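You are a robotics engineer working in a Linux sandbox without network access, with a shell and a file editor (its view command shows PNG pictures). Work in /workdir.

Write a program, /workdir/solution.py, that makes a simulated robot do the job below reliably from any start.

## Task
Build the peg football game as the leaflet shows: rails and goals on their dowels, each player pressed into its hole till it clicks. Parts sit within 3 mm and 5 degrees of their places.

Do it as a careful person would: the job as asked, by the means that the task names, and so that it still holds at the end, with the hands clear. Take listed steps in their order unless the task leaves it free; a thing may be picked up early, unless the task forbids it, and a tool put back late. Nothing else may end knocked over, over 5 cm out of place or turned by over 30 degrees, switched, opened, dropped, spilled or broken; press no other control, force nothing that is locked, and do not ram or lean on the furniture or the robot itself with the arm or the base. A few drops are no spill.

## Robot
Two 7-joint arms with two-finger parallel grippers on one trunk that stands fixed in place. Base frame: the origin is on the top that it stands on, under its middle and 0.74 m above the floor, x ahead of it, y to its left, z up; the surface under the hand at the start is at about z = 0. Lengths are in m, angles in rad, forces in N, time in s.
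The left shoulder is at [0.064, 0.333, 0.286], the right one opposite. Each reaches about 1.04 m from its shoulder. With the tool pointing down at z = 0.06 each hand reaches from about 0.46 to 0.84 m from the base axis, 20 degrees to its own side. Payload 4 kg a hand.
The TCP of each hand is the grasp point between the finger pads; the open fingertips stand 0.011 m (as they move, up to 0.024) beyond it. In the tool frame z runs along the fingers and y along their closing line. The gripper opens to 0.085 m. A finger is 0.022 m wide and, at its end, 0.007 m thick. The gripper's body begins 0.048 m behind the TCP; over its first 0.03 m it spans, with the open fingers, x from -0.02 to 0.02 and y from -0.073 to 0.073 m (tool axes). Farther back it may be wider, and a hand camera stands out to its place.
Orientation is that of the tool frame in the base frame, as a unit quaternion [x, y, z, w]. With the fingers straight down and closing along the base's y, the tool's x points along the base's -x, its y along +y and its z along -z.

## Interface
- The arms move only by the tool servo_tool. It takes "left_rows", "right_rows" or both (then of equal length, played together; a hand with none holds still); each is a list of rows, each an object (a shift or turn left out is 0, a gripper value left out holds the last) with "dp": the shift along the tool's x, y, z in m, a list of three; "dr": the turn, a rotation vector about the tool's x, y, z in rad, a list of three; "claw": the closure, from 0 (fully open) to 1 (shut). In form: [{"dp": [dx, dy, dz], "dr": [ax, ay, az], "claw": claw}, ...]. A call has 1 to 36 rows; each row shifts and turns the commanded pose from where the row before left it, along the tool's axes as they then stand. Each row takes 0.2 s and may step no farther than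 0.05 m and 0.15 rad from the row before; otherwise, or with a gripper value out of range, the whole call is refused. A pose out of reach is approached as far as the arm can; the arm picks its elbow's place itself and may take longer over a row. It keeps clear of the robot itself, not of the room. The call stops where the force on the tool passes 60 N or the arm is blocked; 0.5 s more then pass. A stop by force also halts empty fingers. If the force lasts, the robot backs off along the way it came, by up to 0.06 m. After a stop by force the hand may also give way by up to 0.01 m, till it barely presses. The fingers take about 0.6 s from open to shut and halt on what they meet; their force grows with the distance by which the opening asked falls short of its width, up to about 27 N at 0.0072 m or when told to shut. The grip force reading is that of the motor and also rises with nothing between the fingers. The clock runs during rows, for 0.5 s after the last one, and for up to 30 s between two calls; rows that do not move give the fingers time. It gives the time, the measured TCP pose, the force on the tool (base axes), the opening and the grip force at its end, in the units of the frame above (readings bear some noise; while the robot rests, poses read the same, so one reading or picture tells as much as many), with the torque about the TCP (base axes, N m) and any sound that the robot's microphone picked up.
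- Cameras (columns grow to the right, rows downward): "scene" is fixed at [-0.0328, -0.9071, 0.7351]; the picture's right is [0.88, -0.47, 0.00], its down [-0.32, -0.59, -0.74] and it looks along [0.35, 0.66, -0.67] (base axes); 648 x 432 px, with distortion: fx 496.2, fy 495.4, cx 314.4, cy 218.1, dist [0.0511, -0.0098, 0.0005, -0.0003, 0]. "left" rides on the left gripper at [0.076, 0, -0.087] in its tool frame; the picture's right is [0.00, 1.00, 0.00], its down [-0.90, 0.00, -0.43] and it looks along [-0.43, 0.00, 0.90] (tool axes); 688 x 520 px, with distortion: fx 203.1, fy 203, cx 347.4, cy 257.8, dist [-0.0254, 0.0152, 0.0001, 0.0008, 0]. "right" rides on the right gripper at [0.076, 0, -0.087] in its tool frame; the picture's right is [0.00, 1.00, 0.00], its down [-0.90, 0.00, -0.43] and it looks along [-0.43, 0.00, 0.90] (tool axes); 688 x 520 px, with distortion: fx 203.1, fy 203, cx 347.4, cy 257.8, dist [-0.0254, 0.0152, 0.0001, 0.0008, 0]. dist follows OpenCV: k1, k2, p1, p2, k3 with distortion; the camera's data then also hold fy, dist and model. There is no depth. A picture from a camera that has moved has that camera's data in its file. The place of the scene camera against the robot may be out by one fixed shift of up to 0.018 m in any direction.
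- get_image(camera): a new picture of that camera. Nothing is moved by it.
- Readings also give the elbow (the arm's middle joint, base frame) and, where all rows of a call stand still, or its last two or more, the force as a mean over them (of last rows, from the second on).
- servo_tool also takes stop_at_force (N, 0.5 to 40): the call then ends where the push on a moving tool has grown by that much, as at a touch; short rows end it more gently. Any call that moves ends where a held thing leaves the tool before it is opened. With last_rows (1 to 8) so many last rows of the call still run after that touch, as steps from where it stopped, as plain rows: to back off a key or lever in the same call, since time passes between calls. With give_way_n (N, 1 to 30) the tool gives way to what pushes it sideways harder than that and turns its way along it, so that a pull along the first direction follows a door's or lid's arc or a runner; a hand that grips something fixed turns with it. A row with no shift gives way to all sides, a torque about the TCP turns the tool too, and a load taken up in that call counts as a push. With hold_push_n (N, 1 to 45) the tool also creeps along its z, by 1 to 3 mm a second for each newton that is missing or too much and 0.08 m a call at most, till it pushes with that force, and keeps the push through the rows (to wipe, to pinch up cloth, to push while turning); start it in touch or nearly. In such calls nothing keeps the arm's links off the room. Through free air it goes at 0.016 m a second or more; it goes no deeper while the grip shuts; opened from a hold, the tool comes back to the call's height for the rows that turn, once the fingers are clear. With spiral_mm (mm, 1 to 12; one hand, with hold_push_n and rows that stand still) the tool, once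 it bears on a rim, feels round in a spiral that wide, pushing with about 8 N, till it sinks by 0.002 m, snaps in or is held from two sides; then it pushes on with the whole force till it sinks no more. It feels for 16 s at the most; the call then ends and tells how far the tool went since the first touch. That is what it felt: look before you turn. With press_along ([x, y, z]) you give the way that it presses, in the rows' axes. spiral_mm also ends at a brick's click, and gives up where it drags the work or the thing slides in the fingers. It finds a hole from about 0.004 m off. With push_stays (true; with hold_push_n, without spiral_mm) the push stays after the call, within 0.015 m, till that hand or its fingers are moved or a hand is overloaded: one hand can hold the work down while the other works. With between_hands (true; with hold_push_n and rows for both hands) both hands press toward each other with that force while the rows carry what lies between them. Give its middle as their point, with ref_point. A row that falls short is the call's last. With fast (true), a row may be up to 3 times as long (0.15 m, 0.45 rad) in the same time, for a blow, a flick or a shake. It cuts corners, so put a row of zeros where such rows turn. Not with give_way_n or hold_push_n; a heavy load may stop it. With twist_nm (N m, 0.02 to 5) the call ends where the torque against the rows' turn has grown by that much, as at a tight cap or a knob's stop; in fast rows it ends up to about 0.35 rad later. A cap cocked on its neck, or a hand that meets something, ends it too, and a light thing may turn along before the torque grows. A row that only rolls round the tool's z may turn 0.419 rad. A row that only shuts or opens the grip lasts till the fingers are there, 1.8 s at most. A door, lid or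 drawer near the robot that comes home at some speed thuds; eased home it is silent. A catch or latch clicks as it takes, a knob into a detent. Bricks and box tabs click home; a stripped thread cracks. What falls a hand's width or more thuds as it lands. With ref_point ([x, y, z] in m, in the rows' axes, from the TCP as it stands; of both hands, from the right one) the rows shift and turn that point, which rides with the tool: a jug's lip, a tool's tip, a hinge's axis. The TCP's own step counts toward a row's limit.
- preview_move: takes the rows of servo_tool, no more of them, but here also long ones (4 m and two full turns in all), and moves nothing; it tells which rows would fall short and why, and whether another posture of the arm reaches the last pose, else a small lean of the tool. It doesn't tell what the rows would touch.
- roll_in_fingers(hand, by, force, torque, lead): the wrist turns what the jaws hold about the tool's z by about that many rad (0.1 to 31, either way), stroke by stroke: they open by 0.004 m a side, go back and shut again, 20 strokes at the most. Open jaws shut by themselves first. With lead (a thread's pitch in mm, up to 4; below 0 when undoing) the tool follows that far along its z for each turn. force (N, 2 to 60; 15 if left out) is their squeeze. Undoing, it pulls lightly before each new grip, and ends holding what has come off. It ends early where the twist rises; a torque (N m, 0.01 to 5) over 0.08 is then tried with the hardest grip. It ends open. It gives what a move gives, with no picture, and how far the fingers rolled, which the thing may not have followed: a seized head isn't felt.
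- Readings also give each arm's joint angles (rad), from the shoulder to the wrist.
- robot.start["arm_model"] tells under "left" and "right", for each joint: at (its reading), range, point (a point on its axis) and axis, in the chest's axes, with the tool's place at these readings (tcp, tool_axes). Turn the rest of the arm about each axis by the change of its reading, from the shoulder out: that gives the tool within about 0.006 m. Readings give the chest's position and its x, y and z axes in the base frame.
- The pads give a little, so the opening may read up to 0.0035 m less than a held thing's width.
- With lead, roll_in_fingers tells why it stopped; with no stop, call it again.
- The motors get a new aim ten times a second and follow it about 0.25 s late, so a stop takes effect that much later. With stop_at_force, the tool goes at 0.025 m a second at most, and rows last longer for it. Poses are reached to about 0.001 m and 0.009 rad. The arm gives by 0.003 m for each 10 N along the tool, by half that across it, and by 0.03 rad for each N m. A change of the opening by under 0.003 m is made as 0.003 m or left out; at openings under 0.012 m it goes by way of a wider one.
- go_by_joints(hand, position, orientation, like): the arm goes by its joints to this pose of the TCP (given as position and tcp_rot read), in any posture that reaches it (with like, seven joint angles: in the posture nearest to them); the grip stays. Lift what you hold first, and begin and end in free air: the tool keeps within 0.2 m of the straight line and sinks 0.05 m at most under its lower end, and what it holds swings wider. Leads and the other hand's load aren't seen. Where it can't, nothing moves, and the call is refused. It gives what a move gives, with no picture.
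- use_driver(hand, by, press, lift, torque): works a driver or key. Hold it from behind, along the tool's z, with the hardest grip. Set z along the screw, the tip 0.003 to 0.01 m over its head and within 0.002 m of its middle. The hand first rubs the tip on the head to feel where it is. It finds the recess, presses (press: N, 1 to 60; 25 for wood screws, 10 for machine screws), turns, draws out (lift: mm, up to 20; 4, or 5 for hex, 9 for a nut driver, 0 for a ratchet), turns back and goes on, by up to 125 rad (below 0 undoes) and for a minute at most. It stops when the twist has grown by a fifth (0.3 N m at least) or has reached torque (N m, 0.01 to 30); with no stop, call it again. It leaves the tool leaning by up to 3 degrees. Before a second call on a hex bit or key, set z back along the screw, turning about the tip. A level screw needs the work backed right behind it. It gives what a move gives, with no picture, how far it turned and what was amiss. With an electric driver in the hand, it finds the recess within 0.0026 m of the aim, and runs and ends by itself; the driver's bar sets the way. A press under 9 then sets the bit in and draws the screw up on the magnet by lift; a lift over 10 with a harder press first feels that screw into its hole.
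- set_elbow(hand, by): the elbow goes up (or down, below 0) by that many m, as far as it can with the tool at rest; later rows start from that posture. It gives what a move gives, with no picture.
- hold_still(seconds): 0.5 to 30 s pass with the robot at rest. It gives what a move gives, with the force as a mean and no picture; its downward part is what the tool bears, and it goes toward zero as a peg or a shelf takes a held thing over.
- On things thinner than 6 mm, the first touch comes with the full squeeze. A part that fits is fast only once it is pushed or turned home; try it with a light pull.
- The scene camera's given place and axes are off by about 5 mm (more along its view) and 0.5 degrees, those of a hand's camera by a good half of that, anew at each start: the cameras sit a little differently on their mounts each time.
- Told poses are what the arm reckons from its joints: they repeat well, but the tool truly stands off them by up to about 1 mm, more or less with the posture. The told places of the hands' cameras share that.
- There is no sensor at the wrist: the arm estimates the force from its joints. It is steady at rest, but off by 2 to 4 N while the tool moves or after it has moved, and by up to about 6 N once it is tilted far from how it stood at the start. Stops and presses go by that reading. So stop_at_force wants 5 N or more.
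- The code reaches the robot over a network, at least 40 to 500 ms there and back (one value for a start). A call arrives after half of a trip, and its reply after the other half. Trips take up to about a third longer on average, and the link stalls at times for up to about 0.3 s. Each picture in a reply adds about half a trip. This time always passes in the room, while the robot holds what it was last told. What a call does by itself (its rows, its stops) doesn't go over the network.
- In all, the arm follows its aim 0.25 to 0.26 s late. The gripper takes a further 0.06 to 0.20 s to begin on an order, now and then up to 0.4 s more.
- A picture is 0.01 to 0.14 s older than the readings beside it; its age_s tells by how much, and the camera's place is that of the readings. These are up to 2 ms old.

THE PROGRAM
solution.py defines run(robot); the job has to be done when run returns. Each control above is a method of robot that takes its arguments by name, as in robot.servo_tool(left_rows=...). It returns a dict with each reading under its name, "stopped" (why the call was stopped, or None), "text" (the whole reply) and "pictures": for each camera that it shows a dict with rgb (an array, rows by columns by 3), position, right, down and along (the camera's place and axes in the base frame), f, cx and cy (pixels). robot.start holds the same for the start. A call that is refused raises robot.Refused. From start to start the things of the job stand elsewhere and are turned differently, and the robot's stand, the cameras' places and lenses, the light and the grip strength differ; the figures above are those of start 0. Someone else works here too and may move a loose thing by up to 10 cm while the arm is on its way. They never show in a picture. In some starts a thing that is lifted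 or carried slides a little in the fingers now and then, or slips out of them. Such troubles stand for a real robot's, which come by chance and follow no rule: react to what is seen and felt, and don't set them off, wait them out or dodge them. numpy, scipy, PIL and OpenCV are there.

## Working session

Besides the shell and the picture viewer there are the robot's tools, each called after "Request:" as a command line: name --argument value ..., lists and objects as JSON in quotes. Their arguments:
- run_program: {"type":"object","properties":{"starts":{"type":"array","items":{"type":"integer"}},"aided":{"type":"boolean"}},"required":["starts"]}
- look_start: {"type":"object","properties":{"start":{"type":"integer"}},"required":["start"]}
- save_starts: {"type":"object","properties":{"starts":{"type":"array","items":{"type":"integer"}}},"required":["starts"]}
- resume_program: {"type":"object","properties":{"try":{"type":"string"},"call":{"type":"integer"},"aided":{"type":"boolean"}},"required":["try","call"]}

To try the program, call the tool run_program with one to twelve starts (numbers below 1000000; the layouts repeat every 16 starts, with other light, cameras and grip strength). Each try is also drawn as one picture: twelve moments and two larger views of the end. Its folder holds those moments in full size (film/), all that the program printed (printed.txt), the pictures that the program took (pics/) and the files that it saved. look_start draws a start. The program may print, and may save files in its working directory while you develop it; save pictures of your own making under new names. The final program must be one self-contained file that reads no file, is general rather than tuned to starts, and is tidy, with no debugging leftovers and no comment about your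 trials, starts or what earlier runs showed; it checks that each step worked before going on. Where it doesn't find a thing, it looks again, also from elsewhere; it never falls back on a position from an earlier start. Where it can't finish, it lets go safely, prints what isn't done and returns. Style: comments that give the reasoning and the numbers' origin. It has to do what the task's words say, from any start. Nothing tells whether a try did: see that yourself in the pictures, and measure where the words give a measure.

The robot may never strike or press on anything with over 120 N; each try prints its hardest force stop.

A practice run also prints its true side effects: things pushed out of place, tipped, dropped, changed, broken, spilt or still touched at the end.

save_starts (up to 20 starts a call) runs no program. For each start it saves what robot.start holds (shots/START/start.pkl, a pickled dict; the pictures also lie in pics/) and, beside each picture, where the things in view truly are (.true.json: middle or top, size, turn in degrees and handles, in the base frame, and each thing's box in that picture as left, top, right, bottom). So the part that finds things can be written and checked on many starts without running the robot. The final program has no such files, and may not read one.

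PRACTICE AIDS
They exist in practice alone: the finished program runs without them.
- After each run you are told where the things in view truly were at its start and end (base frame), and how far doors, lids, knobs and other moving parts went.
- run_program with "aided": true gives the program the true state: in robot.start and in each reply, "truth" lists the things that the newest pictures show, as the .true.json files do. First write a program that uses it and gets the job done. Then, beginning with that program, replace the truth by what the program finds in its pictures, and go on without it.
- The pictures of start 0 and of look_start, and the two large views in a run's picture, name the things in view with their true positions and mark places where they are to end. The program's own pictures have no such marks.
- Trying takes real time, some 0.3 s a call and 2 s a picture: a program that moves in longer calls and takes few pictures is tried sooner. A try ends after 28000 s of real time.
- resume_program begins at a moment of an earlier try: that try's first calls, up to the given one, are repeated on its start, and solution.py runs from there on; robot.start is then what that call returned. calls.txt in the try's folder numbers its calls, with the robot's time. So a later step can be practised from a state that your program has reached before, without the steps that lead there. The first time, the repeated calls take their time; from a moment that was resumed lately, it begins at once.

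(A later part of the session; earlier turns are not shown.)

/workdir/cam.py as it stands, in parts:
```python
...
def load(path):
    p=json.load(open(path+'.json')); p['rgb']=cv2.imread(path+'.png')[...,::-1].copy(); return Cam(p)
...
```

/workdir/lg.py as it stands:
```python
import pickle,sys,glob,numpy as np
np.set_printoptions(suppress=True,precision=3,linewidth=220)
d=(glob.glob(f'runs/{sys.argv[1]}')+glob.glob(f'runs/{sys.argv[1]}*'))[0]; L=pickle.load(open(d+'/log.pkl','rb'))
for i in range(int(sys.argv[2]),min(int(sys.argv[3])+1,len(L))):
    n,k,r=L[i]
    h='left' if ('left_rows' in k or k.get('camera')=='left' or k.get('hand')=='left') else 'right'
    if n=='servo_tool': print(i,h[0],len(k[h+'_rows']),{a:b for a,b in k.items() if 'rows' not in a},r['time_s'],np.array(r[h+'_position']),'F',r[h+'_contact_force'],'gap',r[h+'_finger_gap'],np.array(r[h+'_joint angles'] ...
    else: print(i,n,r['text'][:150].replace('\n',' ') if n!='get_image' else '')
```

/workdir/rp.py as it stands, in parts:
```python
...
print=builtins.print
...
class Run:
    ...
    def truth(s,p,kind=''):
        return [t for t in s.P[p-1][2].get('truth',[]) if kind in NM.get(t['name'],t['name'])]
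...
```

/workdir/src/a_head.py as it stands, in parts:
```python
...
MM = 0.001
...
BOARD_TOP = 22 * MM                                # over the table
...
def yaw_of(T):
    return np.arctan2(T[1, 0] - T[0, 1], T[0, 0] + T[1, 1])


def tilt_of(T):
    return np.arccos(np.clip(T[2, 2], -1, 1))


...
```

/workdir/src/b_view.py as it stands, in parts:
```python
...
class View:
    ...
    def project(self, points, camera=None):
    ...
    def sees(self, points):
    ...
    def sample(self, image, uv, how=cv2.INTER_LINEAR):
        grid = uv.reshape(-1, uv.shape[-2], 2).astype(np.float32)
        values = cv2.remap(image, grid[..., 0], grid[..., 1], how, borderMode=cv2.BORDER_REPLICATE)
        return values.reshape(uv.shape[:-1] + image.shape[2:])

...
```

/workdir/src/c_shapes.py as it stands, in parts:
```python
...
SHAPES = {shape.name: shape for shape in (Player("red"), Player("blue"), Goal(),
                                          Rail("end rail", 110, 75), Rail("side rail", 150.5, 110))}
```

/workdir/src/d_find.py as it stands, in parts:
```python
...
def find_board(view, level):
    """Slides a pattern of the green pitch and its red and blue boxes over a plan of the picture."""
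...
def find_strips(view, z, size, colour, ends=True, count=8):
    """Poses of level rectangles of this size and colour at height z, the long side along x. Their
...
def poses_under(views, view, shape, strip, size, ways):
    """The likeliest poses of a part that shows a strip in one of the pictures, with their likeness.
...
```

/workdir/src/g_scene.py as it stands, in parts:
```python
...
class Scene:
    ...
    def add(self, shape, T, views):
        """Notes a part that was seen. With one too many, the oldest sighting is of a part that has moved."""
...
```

View /workdir/v/a.png

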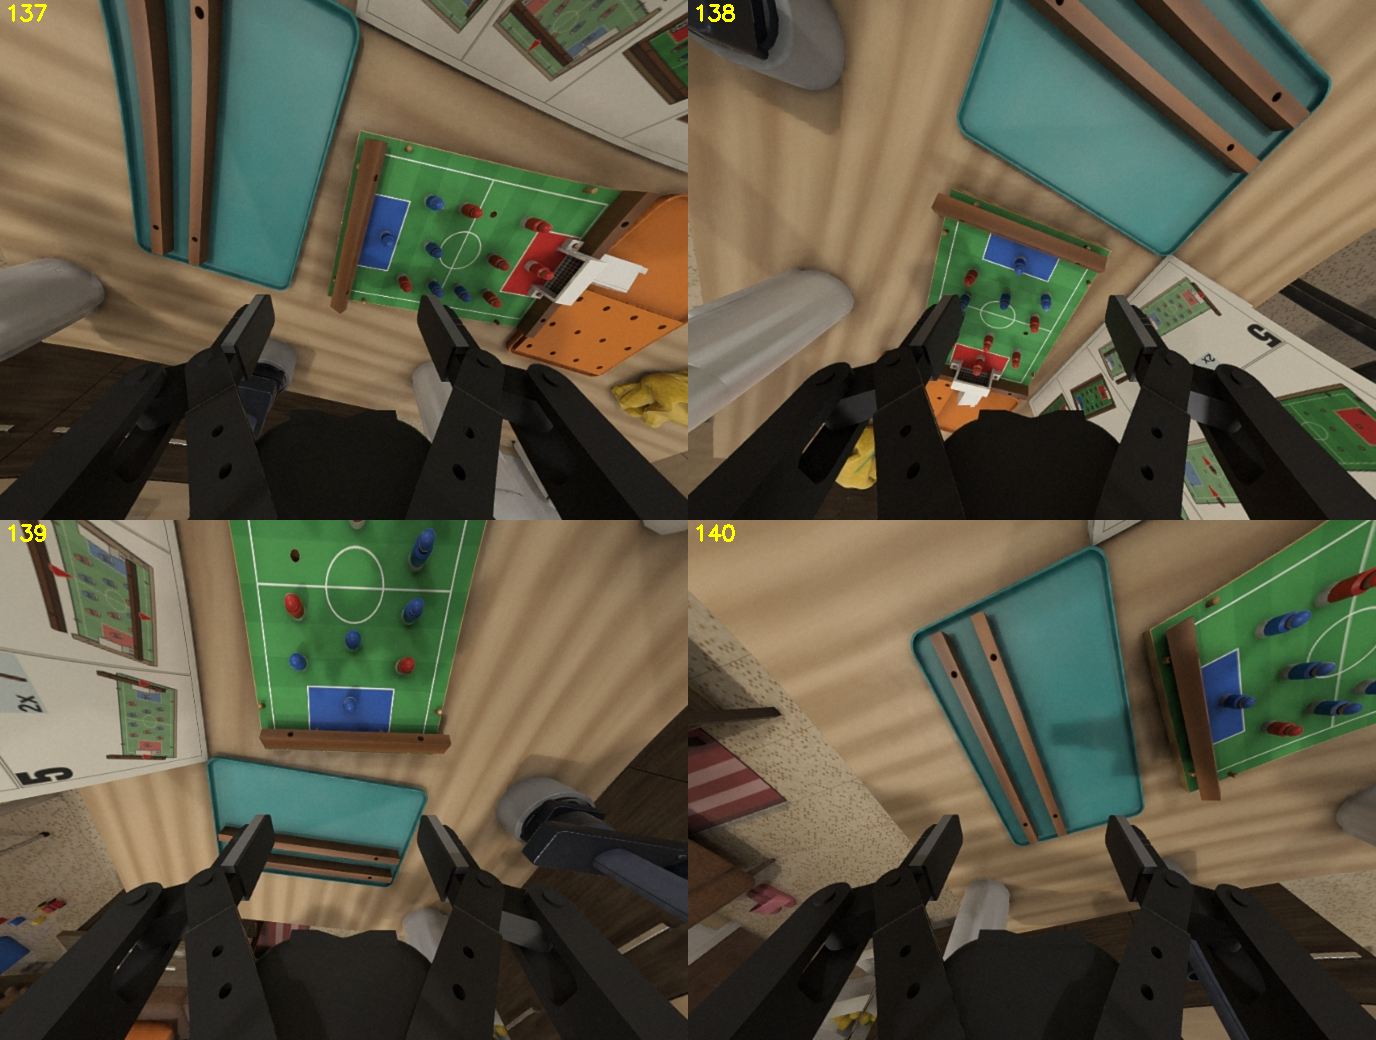

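```bash
cd /workdir && cat > x8.py <<'E'
from rp import *
def scene_from(R,V,ps):
    sc=Scene(); sc.board=find_board(V[0],BOARD_TOP)
    return sc
for run,ps in (('017_start0',(137,138,139)),('017_start3',(157,158,159))):
    R=Run(run); V=[R.view(p) for p in ps]; shape=SHAPES['end rail']
    print({(t['name'],tuple(t['centre']),t['yaw'],t['tilt']) for p in ps for t in R.truth(p,'rail')})
    for view,(size,colour,ways) in itertools.product(V,shape.marks):
        size=np.array(size)*MM; print('view',view.eye,size)
        for strip in find_strips(view,0.03,size,colour,ends=False,count=8):
            g=poses_under(V,view,shape,strip,size,ways)
            print('   ',strip[:2,3]/MM,round(np.degrees(yaw_of(strip))),[(round(s,2),(T[:3,3]/MM).round(),round(np.degrees(tilt_of(T)))) for s,T in g[:1]])
E
python3 x8.py | head -110
```

```text
{('long side rail', (0.33, 0.182, 0.014), 0.0, 0), ('short end rail', (0.347, -0.362, 0.031), 8.0, 0), ('long side rail', (0.33, 0.134, 0.014), 0.0, 0), ('short end rail', (0.295, -0.062, 0.036), 8.0, 52)}
view [ 0.38 -0.03  0.27] [0.2  0.01]
    [288.15 129.7 ] 0 [(0.75, array([283., 142.,  22.]), 120)]
    [288.15 175.7 ] 0 [(0.71, array([282., 185.,  30.]), 120)]
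    [303.31 164.94] 179 [(0.78, array([299., 174.,   8.]), 60)]
    [330.15 163.7 ] 0 [(0.79, array([328., 190.,  17.]), 120)]
    [303.07 175.94] 1 [(0.75, array([297., 180.,  35.]), 120)]
    [336.26 128.75] 1 [(0.73, array([327., 138.,  30.]), 119)]
    [346.58 120.21] 179 [(0.77, array([343., 126.,   8.]), 60)]
    [342.67 131.23] 178 [(0.64, array([338., 116.,  33.]), 80)]
view [ 0.38 -0.03  0.27] [0.2  0.02]
    [305.14 -61.19] 10 [(0.66, array([296., -53.,  21.]), 80)]
    [280.26 -61.02] 9 [(0.63, array([274., -58.,  21.]), 80)]
    [293.37 -62.74] 6 [(0.68, array([296., -56.,  28.]), 60)]
    [325.63 167.13] 175 [(0.67, array([319., 176.,   3.]), 60)]
    [285.61 168.8 ] 175 [(0.66, array([277., 176.,   5.]), 60)]
    [274.22 -65.31] 7 [(0.6, array([271., -60.,  18.]), 80)]
    [300.32 125.86] 1 [(0.71, array([291., 141.,  25.]), 120)]
    [342.42 125.24] 178 [(0.65, array([338., 123.,  10.]), 60)]
view [0.27 0.02 0.27] [0.2  0.01]
    [376.24 131.18] 0 [(0.74, array([383., 144.,  17.]), 120)]
    [336.24 131.18] 0 [(0.79, array([342., 144.,  17.]), 120)]
    [323.42 130.64] 1 [(0.71, array([329., 142.,  20.]), 120)]
    [371.06 130.92] 178 [(0.65, array([375., 127.,   8.]), 60)]
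    [404.24 177.18] 0 [(0.65, array([413., 196.,  22.]), 100)]
    [386.75 167.2 ] 179 [(0.73, array([394., 173.,   8.]), 60)]
    [378.95 172.06] 4 [(0.65, array([390., 185.,  22.]), 120)]
    [386.48 175.38] 3 [(0.65, array([387., 183.,  30.]), 120)]
view [0.27 0.02 0.27] [0.2  0.02]
    [298.57 -62.89] 9 [(0.75, array([296., -54.,  35.]), 60)]
    [280.77 -65.58] 9 [(0.64, array([281., -57.,  26.]), 80)]
    [364.09 127.57] 179 [(0.76, array([368., 127.,   8.]), 60)]
    [308.79 -62.64] 10 [(0.61, array([308., -52.,  30.]), 60)]
    [372.24 127.18] 0 [(0.76, array([383., 145.,  15.]), 120)]
    [323.47 128.64] 1 [(0.71, array([329., 141.,  20.]), 120)]
    [378.59 172.99] 3 [(0.68, array([381., 184.,  27.]), 120)]
    [392.24 175.18] 0 [(0.69, array([396., 189.,  22.]), 120)]
view [ 0.31 -0.13  0.27] [0.2  0.01]
    [287.42 174.82] 0 [(0.75, array([285., 201.,  22.]), 120)]
    [287.42 126.82] 0 [(0.72, array([286., 142.,   6.]), 20)]
    [295.9  174.45] 1 [(0.73, array([295., 178.,  37.]), 120)]
    [287.42 115.3 ] 179 [(0.78, array([286., 128.,   8.]), 60)]
    [287.3 160.2] 178 [(0.72, array([289., 170.,  13.]), 60)]
    [284.09 122.03] 173 [(0.65, array([291., 121.,  20.]), 61)]
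    [297.42 158.82] 0 [(0.74, array([296., 189.,  20.]), 120)]
    [283.48 168.42] 173 [(0.69, array([290., 168.,  18.]), 60)]
view [ 0.31 -0.13  0.27] [0.2  0.02]
    [294.15 159.2 ] 179 [(0.75, array([294., 174.,   8.]), 60)]
    [285.39 113.34] 179 [(0.78, array([284., 128.,   8.]), 60)]
    [287.42 176.82] 0 [(0.76, array([285., 201.,  22.]), 120)]
    [287.42 128.82] 0 [(0.74, array([287., 147.,  27.]), 100)]
    [309.65 -58.98] 10 [(0.62, array([306., -53.,  33.]), 60)]
    [286.49 161.32] 176 [(0.71, array([290., 170.,  13.]), 60)]
    [279.69 -63.67] 9 [(0.65, array([277., -56.,  26.]), 80)]
    [294.38 174.2 ] 3 [(0.73, array([290., 183.,  30.]), 120)]
{('long side rail', (0.31, 0.174, 0.014), 3.0, 0), ('short end rail', (0.317, 0.025, 0.014), 3.0, 0), ('long side rail', (0.312, 0.126, 0.014), 3.0, 0), ('short end rail', (0.279, -0.057, 0.042), -178.0, 0)}
view [ 0.35 -0.06  0.28] [0.2  0.01]
    [270.4  165.68] 1 [(0.55, array([262., 190.,  13.]), 140)]
    [271.08 119.77] 3 [(0.73, array([264., 132.,   3.]), 20)]
    [319.54 120.89] 1 [(0.74, array([319., 133.,   6.]), 20)]
    [352.68 155.73] 1 [(0.72, array([353., 188.,  12.]), 120)]
    [361.06 122.27] 3 [(0.7, array([360., 136.,  22.]), 120)]
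    [282.75 151.98] 1 [(0.68, array([284., 167.,  32.]), 120)]
    [307.43 153.63] 3 [(0.73, array([305., 168.,  32.]), 120)]
    [358.33 169.88] 1 [(0.54, array([356., 194.,   7.]), 40)]
view [ 0.35 -0.06  0.28] [0.2  0.02]
    [347.5  155.83] 179 [(0.7, array([353., 154.,  20.]), 60)]
    [313.47 154.4 ] 179 [(0.68, array([321., 153.,  20.]), 61)]
    [275.44 153.03] 179 [(0.62, array([276., 156.,  15.]), 60)]
    [336.9  158.59] 178 [(0.69, array([345., 154.,  20.]), 61)]
    [268.79 157.42] 178 [(0.6, array([277., 148.,  25.]), 61)]
    [316.04  20.77] 1 [(0.78, array([316.,  31.,   8.]), 20)]
    [282.95 114.86] 4 [(0.72, array([275., 131.,   6.]), 21)]
    [308.22 159.22] 176 [(0.65, array([319., 148.,  30.]), 61)]
view [0.26 0.02 0.28] [0.2  0.01]
    [321.62  24.01] 3 [(0.72, array([325.,  31.,  10.]), 60)]
    [277.92 -64.53] 1 [(0.75, array([278., -56.,  33.]), 2)]
    [278.67 121.99] 3 [(0.81, array([281., 134.,  17.]), 120)]
    [358.67 123.99] 3 [(0.77, array([368., 139.,  15.]), 120)]
    [307.26 122.26] 1 [(0.81, array([308., 137.,  15.]), 120)]
    [271.99 -64.58] 3 [(0.57, array([275., -46.,  48.]), 80)]
    [261.85 -64.83] 0 [(0.55, array([258., -46.,  43.]), 80)]
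    [292.18 121.51] 4 [(0.74, array([298., 133.,  20.]), 120)]
view [0.26 0.02 0.28] [0.2  0.02]
    [293.81 -60.13] 1 [(0.53, array([294., -49.,  33.]), 60)]
    [269.85 -60.83] 0 [(0.6, array([265., -46.,  43.]), 80)]
    [299.86 -61.18] 3 [(0.52, array([301., -45.,  48.]), 80)]
    [283.31 119.66] 1 [(0.82, array([285., 136.,  15.]), 120)]
    [276.78 119.89] 3 [(0.79, array([278., 138.,  12.]), 120)]
    [354.78 121.79] 3 [(0.79, array([364., 139.,  15.]), 120)]
    [264.48 -62.89] 178 [(0.55, array([257., -66.,  44.]), 100)]
    [287.86 -60.93] 6 [(0.54, array([294., -46.,  43.]), 80)]
view [ 0.27 -0.13  0.28] [0.2  0.01]
    [343.31 119.9 ] 1 [(0.75, array([348., 134.,   6.]), 20)]
    [319.32 119.3 ] 1 [(0.69, array([321., 128.,  26.]), 80)]
    [299.86 103.86] 3 [(0.82, array([301., 138.,  12.]), 120)]
    [331.66 105.6 ] 1 [(0.81, array([338., 140.,  12.]), 120)]
    [284.77 165.18] 3 [(0.55, array([284., 172.,  37.]), 160)]
    [299.56 117.9 ] 0 [(0.68, array([303., 139.,  24.]), 100)]
    [323.56 165.9 ] 0 [(0.52, array([325., 162.,  42.]), 120)]
    [338.   105.92] 4 [(0.7, array([341., 137.,  15.]), 120)]
view [ 0.27 -0.13  0.28] [0.2  0.02]
    [290.53 150.59] 1 [(0.67, array([291., 168.,  32.]), 120)]
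    [308.52 151.04] 1 [(0.67, array([309., 168.,  32.]), 120)]
    [343.5 152.1] 3 [(0.67, array([343., 172.,  30.]), 120)]
    [315.54 150.7 ] 3 [(0.65, array([314., 171.,  30.]), 120)]
    [303.67 104.9 ] 1 [(0.84, array([307., 136.,  17.]), 120)]
    [284.22 149.65] 179 [(0.62, array([289., 149.,  23.]), 60)]
    [284.13 166.43] 1 [(0.55, array([287., 167.,  42.]), 160)]
    [332.56 151.64] 4 [(0.65, array([330., 171.,  30.]), 120)]
```

```bash
cd /workdir && cat > x9.py <<'E'
import pickle,glob,numpy as np
from scipy.spatial.transform import Rotation as Ro
np.set_printoptions(suppress=True,precision=3,linewidth=200)
ok=[];bad=[];J=[]
for d in sorted(glob.glob('runs/01[1567]*')):
    try: L=pickle.load(open(d+'/log.pkl','rb'))
    except Exception: continue
    last=-9
    for i,(n,k,r) in enumerate(L):
        if n!='servo_tool': continue
        h='left' if 'left_rows' in k else 'right'; s=1 if h=='left' else -1
        p=np.array(r[h+'_position']); z=Ro.from_quat(r[h+'_tcp_rot']).as_matrix()[:,2]; w=p-0.3095*z
        dist=np.hypot(w[0]-0.064,w[1]+s*0.333); m=np.hypot(w[0],w[1])
        row=(round(dist,3),round(m,3),d[5:],i,h,w.round(3),np.round(r[h+'_elbow'],2))
        if 'out of reach' in r['text']:
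            if i>last+60 and 'meet' in r['text']: bad.append(row+('body' if 'body' in r['text'] else 'arm',))
            last=i
        else: ok.append(row); J.append((-s*r[h+'_joint angles'][0],d[5:],i,h,p,r[h+'_joint angles']))
for b in bad: print('BAD',*b)
seen=set()
for o in sorted(ok,key=lambda o:o[0]):
    if (o[2],o[3]//40) not in seen and len(seen)<14: seen.add((o[2],o[3]//40)); print(*o)
seen=set(); print('mast')
for o in sorted(ok,key=lambda o:o[1]):
    if (o[2],o[3]//40) not in seen and len(seen)<6: seen.add((o[2],o[3]//40)); print(*o)
seen=set(); print('j1')
for o in sorted(J,key=lambda o:-abs(o[0])):
    if (o[1]) not in seen and len(seen)<12: seen.add((o[1])); print(*o)
E
python3 x9.py; python3 lg.py 017_start7 770 788 | cut -c1-190
```

```text
BAD 0.129 0.39 015_start41 145 left [ 0.193 -0.339  0.44 ] [ 0.17 -0.03  0.48] body
BAD 0.128 0.357 015_start41 421 left [ 0.188 -0.303  0.435] [0.2  0.   0.51] body
BAD 0.13 0.363 015_start41 1623 left [ 0.192 -0.309  0.435] [ 0.13 -0.01  0.52] body
BAD 0.131 0.391 015_start46 141 left [ 0.195 -0.339  0.441] [ 0.17 -0.03  0.48] body
BAD 0.128 0.349 015_start46 402 left [ 0.187 -0.295  0.433] [0.2  0.01 0.52] body
BAD 0.132 0.362 015_start46 625 left [ 0.193 -0.306  0.44 ] [ 0.17 -0.    0.52] body
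BAD 0.128 0.341 015_start47 110 left [ 0.184 -0.288  0.441] [0.14 0.01 0.54] body
BAD 0.13 0.351 015_start47 444 left [ 0.189 -0.296  0.438] [ 0.12 -0.    0.53] body
BAD 0.129 0.357 015_start47 998 left [ 0.189 -0.302  0.439] [ 0.16 -0.    0.53] body
BAD 0.13 0.359 015_start47 1710 left [ 0.191 -0.304  0.438] [ 0.14 -0.01  0.53] body
BAD 0.098 0.373 017_start1 764 left [ 0.162 -0.336  0.429] [ 0.2  -0.03  0.47] body
BAD 0.106 0.233 017_start12 555 left [ 0.044 -0.229  0.331] [ 0.05 -0.    0.55] arm
BAD 0.159 0.351 017_start7 270 left [ 0.213 -0.279  0.472] [0.19 0.03 0.55] arm
BAD 0.113 0.379 017_start7 861 left [ 0.177 -0.336  0.42 ] [ 0.19 -0.03  0.47] arm
0.098 0.373 017_start1 795 left [ 0.162 -0.336  0.426] [ 0.2  -0.03  0.46]
0.11 0.37 017_start2 185 left [ 0.174 -0.327  0.374] [ 0.16 -0.03  0.48]
0.112 0.366 015_start47 880 left [ 0.175 -0.321  0.374] [ 0.15 -0.03  0.49]
0.113 0.368 015_start47 813 left [ 0.177 -0.323  0.376] [ 0.13 -0.03  0.49]
0.113 0.372 017_start12 402 left [ 0.177 -0.328  0.344] [ 0.02 -0.07  0.42]
0.113 0.379 017_start7 839 left [ 0.177 -0.335  0.39 ] [ 0.19 -0.03  0.46]
0.113 0.379 017_start7 840 left [ 0.177 -0.336  0.374] [ 0.19 -0.03  0.46]
0.115 0.357 017_start5 285 left [ 0.177 -0.31   0.376] [ 0.11 -0.03  0.5 ]
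0.116 0.393 011_start30 534 left [ 0.179 -0.35   0.369] [ 0.17 -0.04  0.44]
0.118 0.275 017_start2 140 left [ 0.136 -0.239  0.342] [ 0.02 -0.01  0.52]
0.122 0.379 015_start51 496 left [ 0.186 -0.33   0.374] [ 0.12 -0.04  0.48]
0.123 0.377 015_start47 878 left [ 0.187 -0.327  0.377] [ 0.15 -0.03  0.48]
0.124 0.376 015_start47 945 left [ 0.188 -0.325  0.375] [ 0.16 -0.03  0.48]
0.125 0.356 017_start1 340 left [ 0.186 -0.304  0.306] [ 0.13 -0.04  0.47]
mast
0.286 0.078 017_start2 234 right [0.062 0.047 0.306] [ 0.08 -0.05  0.6 ]
0.29 0.098 016_start10 363 right [0.088 0.044 0.377] [ 0.11 -0.12  0.65]
0.364 0.099 015_start42 461 right [ 0.095 -0.029  0.374] [ 0.1  -0.15  0.66]
0.352 0.1 015_start43 478 left [0.098 0.018 0.414] [0.15 0.19 0.67]
0.29 0.1 016_start10 359 right [0.089 0.044 0.376] [ 0.11 -0.12  0.64]
0.352 0.102 015_start43 480 left [0.101 0.017 0.356] [0.17 0.13 0.64]
j1
-3.082 017_start3 342 right [ 0.272 -0.455  0.125] [-3.082, -0.253, -2.332, 2.372, -0.323, 0.618, 0.716]
3.061 017_start7 415 right [ 0.314 -0.098  0.062] [3.061, -0.89, 1.941, 2.21, 1.147, 0.93, -1.045]
-2.468 015_start46 1468 left [0.248 0.152 0.216] [2.468, -0.422, 1.361, 2.21, 0.475, 1.075, -0.613]
-2.457 015_start41 999 left [0.252 0.152 0.214] [2.457, -0.36, 1.429, 2.203, 0.412, 1.038, -0.51]
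-2.454 015_start47 804 left [0.255 0.152 0.215] [2.454, -0.372, 1.417, 2.199, 0.428, 1.042, -0.531]
1.953 017_start5 825 right [0.172 0.017 0.127] [1.953, 0.529, 0.974, 2.07, -0.593, 0.845, -0.45]
1.806 016_start1 411 right [0.195 0.035 0.124] [1.806, 0.539, 0.836, 1.988, -0.527, 0.848, -0.688]
-1.791 017_start12 572 left [ 0.231 -0.209  0.086] [1.791, 1.037, 0.145, 1.389, 0.881, 1.187, -2.353]
-1.765 017_start2 206 left [ 0.241 -0.123  0.06 ] [1.765, 0.689, 0.555, 2.203, 0.356, -0.136, -0.991]
1.749 017_start0 584 right [0.194 0.034 0.122] [1.749, 0.511, 0.74, 1.995, -0.469, 0.812, -0.752]
1.721 015_start50 399 right [0.169 0.033 0.125] [1.721, 0.461, 0.595, 2.012, -0.354, 0.773, -0.955]
1.705 016_start13 432 right [0.257 0.182 0.127] [1.705, 0.908, 0.995, 1.403, -0.766, 1.251, -0.66]
770 get_image 
771 r 1 {} 1181.6 [ 0.318 -0.067  0.07 ] F [-0.7, -0.8, 2.4] gap 0.0639 [ 2.946 -1.038  1.728  2.276  1.367  0.974 -0.688]   
772 r 1 {} 1182.6 [ 0.318 -0.067  0.069] F [-1.3, -1.7, 2.1] gap 0.0639 [ 2.948 -1.04   1.731  2.276  1.372  0.972 -0.691]   
773 r 1 {} 1184.4 [ 0.317 -0.066  0.069] F [-0.9, -0.7, 2.0] gap 0.0639 [ 2.95  -1.04   1.731  2.278  1.372  0.972 -0.695]   
774 r 1 {} 1185.4 [ 0.317 -0.066  0.069] F [-1.1, -0.7, 2.0] gap 0.0639 [ 2.95  -1.04   1.731  2.278  1.372  0.972 -0.695]   
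775 r 1 {} 1186.4 [ 0.317 -0.067  0.069] F [-0.8, 0.4, 3.0] gap 0.0639 [ 2.946 -1.042  1.731  2.278  1.374  0.972 -0.682]   
776 r 12 {'stop_at_force': 6} 1188.2 [ 0.318 -0.067  0.066] F [0.0, 1.1, 4.3] gap 0.0639 [ 2.95  -1.047  1.74   2.281  1.388  0.969 -0.689]  stopped in row 5 (right hand): the force on the t
777 r 1 {} 1189.2 [ 0.317 -0.068  0.07 ] F [-0.4, 0.4, 2.0] gap 0.0639 [ 2.943 -1.038  1.728  2.279  1.368  0.972 -0.681]   
778 get_image 
779 r 1 {} 1190.8 [ 0.318 -0.066  0.07 ] F [-1.0, 0.2, 1.6] gap 0.0639 [ 2.953 -1.038  1.731  2.269  1.356  0.979 -0.682]   
780 r 13 {'stop_at_force': 6} 1192.8 [ 0.318 -0.067  0.066] F [-0.1, -0.5, 2.5] gap 0.0639 [ 2.957 -1.045  1.744  2.272  1.374  0.974 -0.691]  stopped in row 6 (right hand): the force on the
781 r 3 {'hold_push_n': 8, 'spiral_mm': 3, 'press_along': [-0.1813222686029945, 0.0012777763891318322, 0.9834229009923264]} 1210.0 [ 0.321 -0.066  0.053] F [-0.6, -0.2, 0.6] gap 0.0645 [ 2.9
782 r 1 {} 1211.0 [ 0.321 -0.066  0.053] F [-0.8, -0.6, 0.1] gap 0.0645 [ 2.976 -1.063  1.784  2.285  1.44   0.958 -0.77 ]   
783 r 1 {} 1212.5 [ 0.321 -0.066  0.053] F [-0.8, -0.9, 0.3] gap 0.0804 [ 2.976 -1.063  1.784  2.285  1.44   0.958 -0.771]   
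784 preview_move every row is in reach
785 r 2 {} 1214.0 [ 0.321 -0.066  0.111] F [0.0, -0.9, 1.8] gap 0.0804 [ 2.902 -0.963  1.628  2.232  1.22   1.021 -0.635]   
786 r 3 {} 1215.5 [ 0.318 -0.066  0.101] F [0.2, -0.8, 0.8] gap 0.0 [ 3.06  -0.983  1.717  2.086  1.094  1.182 -0.553]   
787 r 12 {'stop_at_force': 15} 1218.5 [ 0.32  -0.066  0.085] F [-1.3, -1.3, 5.0] gap 0.0 [ 3.061 -1.162  1.6    2.096  1.225  1.342 -0.672]   
788 r 1 {} 1219.5 [ 0.318 -0.066  0.104] F [-0.3, -2.2, 1.1] gap 0.0 [ 3.051 -1.127  1.56   2.089  1.18   1.36  -0.651]   
```

```bash
cd /workdir && rm -rf src_v5 && cp -r src src_v5 && cat ed.py && cat t13.py && cat > x10.py <<'E'
from rp import *
for run in ('017_start0','017_start1','017_start3','017_start7','017_start9','017_start12','017_start2','017_start5','015_start40','015_start43','015_start45','015_start48'):
    R=Run(run); out=[]
    for p,pts in ((5,[(0.33,0.058,0.004),(0.46,0.058,0.004)]),(13,[(0.405,-0.58,0.004),(0.285,-0.51,0.015),(0.19,-0.70,0.02),(0.1,-0.6,0)])):
        v=R.view(p); log=np.log(cv2.GaussianBlur(v.rgb,(0,0),1)+8)
        for q in pts:
            q=np.array([q]); 
            c=v.sample(log,v.project(q))[0]; out.append(f'({c[0]-c[1]:.2f},{c[2]-c[1]:.2f})' if v.sees(q)[0] else '     -      ')
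    print(run[4:],*out)
E
python3 x10.py
```

```text
def sub(f,a,b):
    f='src/'+f; s=open(f).read(); assert s.count(a)==1,(f,s.count(a),a); open(f,'w').write(s.replace(a,b))
def cut(f,a,z,b):
    """replace from the start of a up to (not including) z; z None: to the end"""
    f='src/'+f; s=open(f).read(); assert s.count(a)==1,(f,s.count(a),a); i=s.index(a); j=len(s) if z is None else s.index(z,i+1); open(f,'w').write(s[:i]+b+s[j:])
exec(open('cases.py').read().split("if __name__")[0])
import time,os
cv2.setNumThreads(1)
C=load_cases(); kind=sys.argv[1]; only=list(map(int,sys.argv[2:]))
os.makedirs('cache',exist_ok=True)
class Rb:
    def preview_move(s,**k): return {'text':'ok'}
N=[]
note=lambda *a:N.append(a)
for k,c in enumerate(C):
    if kind in c['name'] and (not only or k in only):
        shape=SHAPES[c['name']]; sc=c['scene']; R=c['R']
        for m in re.findall(r'found (\w+(?: \w+)?) \[(.*?)\] (-?\d+)',open(R.d+'/notes.txt').read()):
            s=SHAPES[m[0]]
            if sum(h is s for h,_ in sc.homes)<sum(p.shape is s for p in sc.places): sc.homes.append((s,flat(*np.array(m[1].split(),float)*MM,np.radians(int(m[2])))))
        f=f'cache/{k}.pkl'
        if not os.path.exists(f):
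            V=[R.view(p) for p in c['ps']]; sc.missing=lambda s:1; n=len(sc.loose); old=list(sc.loose); sc.note_strays(V,[shape])
            pickle.dump(([p.T for p in sc.loose if p.stray],[i for i,p in enumerate(old) if p not in sc.loose]),open(f,'wb')); sc.loose=old
        TT,gone=pickle.load(open(f,'rb')); sc.loose=[p for i,p in enumerate(sc.loose) if i not in gone]
        if not TT: print(k,'not found'); continue
        part=Part(shape,TT[0]); part.stray=True; sc.loose=[p for p in sc.loose if p.shape is not shape or True]+[part]
        Rb.start=R.L[0][2]; b=Builder.__new__(Builder); b.robot=Rb(); b.arms=[Arm(b.robot,'right'),Arm(b.robot,'left')]; b.arm=b.arms[0]; b.scene=sc
        place=[p for p in sc.places if p.shape is shape and not p.filled][-1 if shape.sort=='player' else 0]
        s=f"{k} {c['name']} {(part.middle/MM).round()} tilt {np.degrees(tilt_of(part.T)):.0f} gone {len(gone)}:"; t0=time.time()
        for _ in range(4):
            o=next(b.plans(place),None)
            if o is None or o[3] is not part: s+=' NO PLAN'+('' if o is None else ' (other '+('place' if o[5].place else 'blocker')+')'); break
            cost,arm,grip,_,T,way=o; b.arm=arm
            s+=f" [{cost:.1f} {arm.name[0]} {grip.kind[0]} w{grip.width/MM:.0f}/{grip.opening/MM:.0f} tilt {np.degrees(tilt_of(T@grip.tool@DOWN)):.0f}>{np.degrees(tilt_of(way.T@grip.tool@DOWN)):.0f} "+('place' if way.place else f'hand {way.taker[1].kind[0]} '+('place' if way.taker[3].place else 'stop') if way.taker else 'up' if upright(way.T) else 'lying')+']'
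            if way.place or way.taker: break
            part.T=way.T
        print(s,f'{time.time()-t0:.0f}s',flush=True)
start0 (-0.50,-0.06) (-0.38,-0.05) (0.41,-0.45)      -       (0.22,-0.92)      -      
start1 (-0.49,-0.04) (-0.39,-0.03) (0.39,-0.43)      -       (0.21,-0.90)      -      
start3      -            -       (0.38,-0.54) (0.41,-0.59) (0.24,-0.89) (0.15,-0.26)
start7 (-0.49,-0.07) (-0.38,-0.04) (0.38,-0.45)      -       (0.18,-0.90)      -      
start9 (-0.50,-0.02) (-0.38,-0.00) (0.37,-0.41)      -       (0.17,-0.82)      -      
start12 (0.25,-0.27)      -       (0.40,-0.58) (0.40,-0.55) (0.20,-0.93) (0.12,-0.28)
start2 (-0.29,-0.09) (-0.47,-0.09) (0.46,-0.62) (0.49,-0.71) (0.25,-1.19) (0.17,-0.31)
start5 (-0.38,-0.04) (-0.46,-0.03) (0.45,-0.63) (0.47,-0.64) (0.22,-0.96) (0.16,-0.29)
start40 (-0.34,-0.08) (-0.43,-0.06) (0.44,-0.66) (0.46,-0.70) (0.22,-0.94) (0.15,-0.30)
start43 (-0.57,-0.60) (0.16,-0.30)      -       (0.19,-1.06)      -       (0.15,-0.59)
start45 (0.28,-0.28)      -       (0.50,-0.77)      -            -            -      
start48 (0.27,-0.26)      -       (0.39,-0.50) (0.42,-0.55) (0.26,-0.86) (0.17,-0.30)
```

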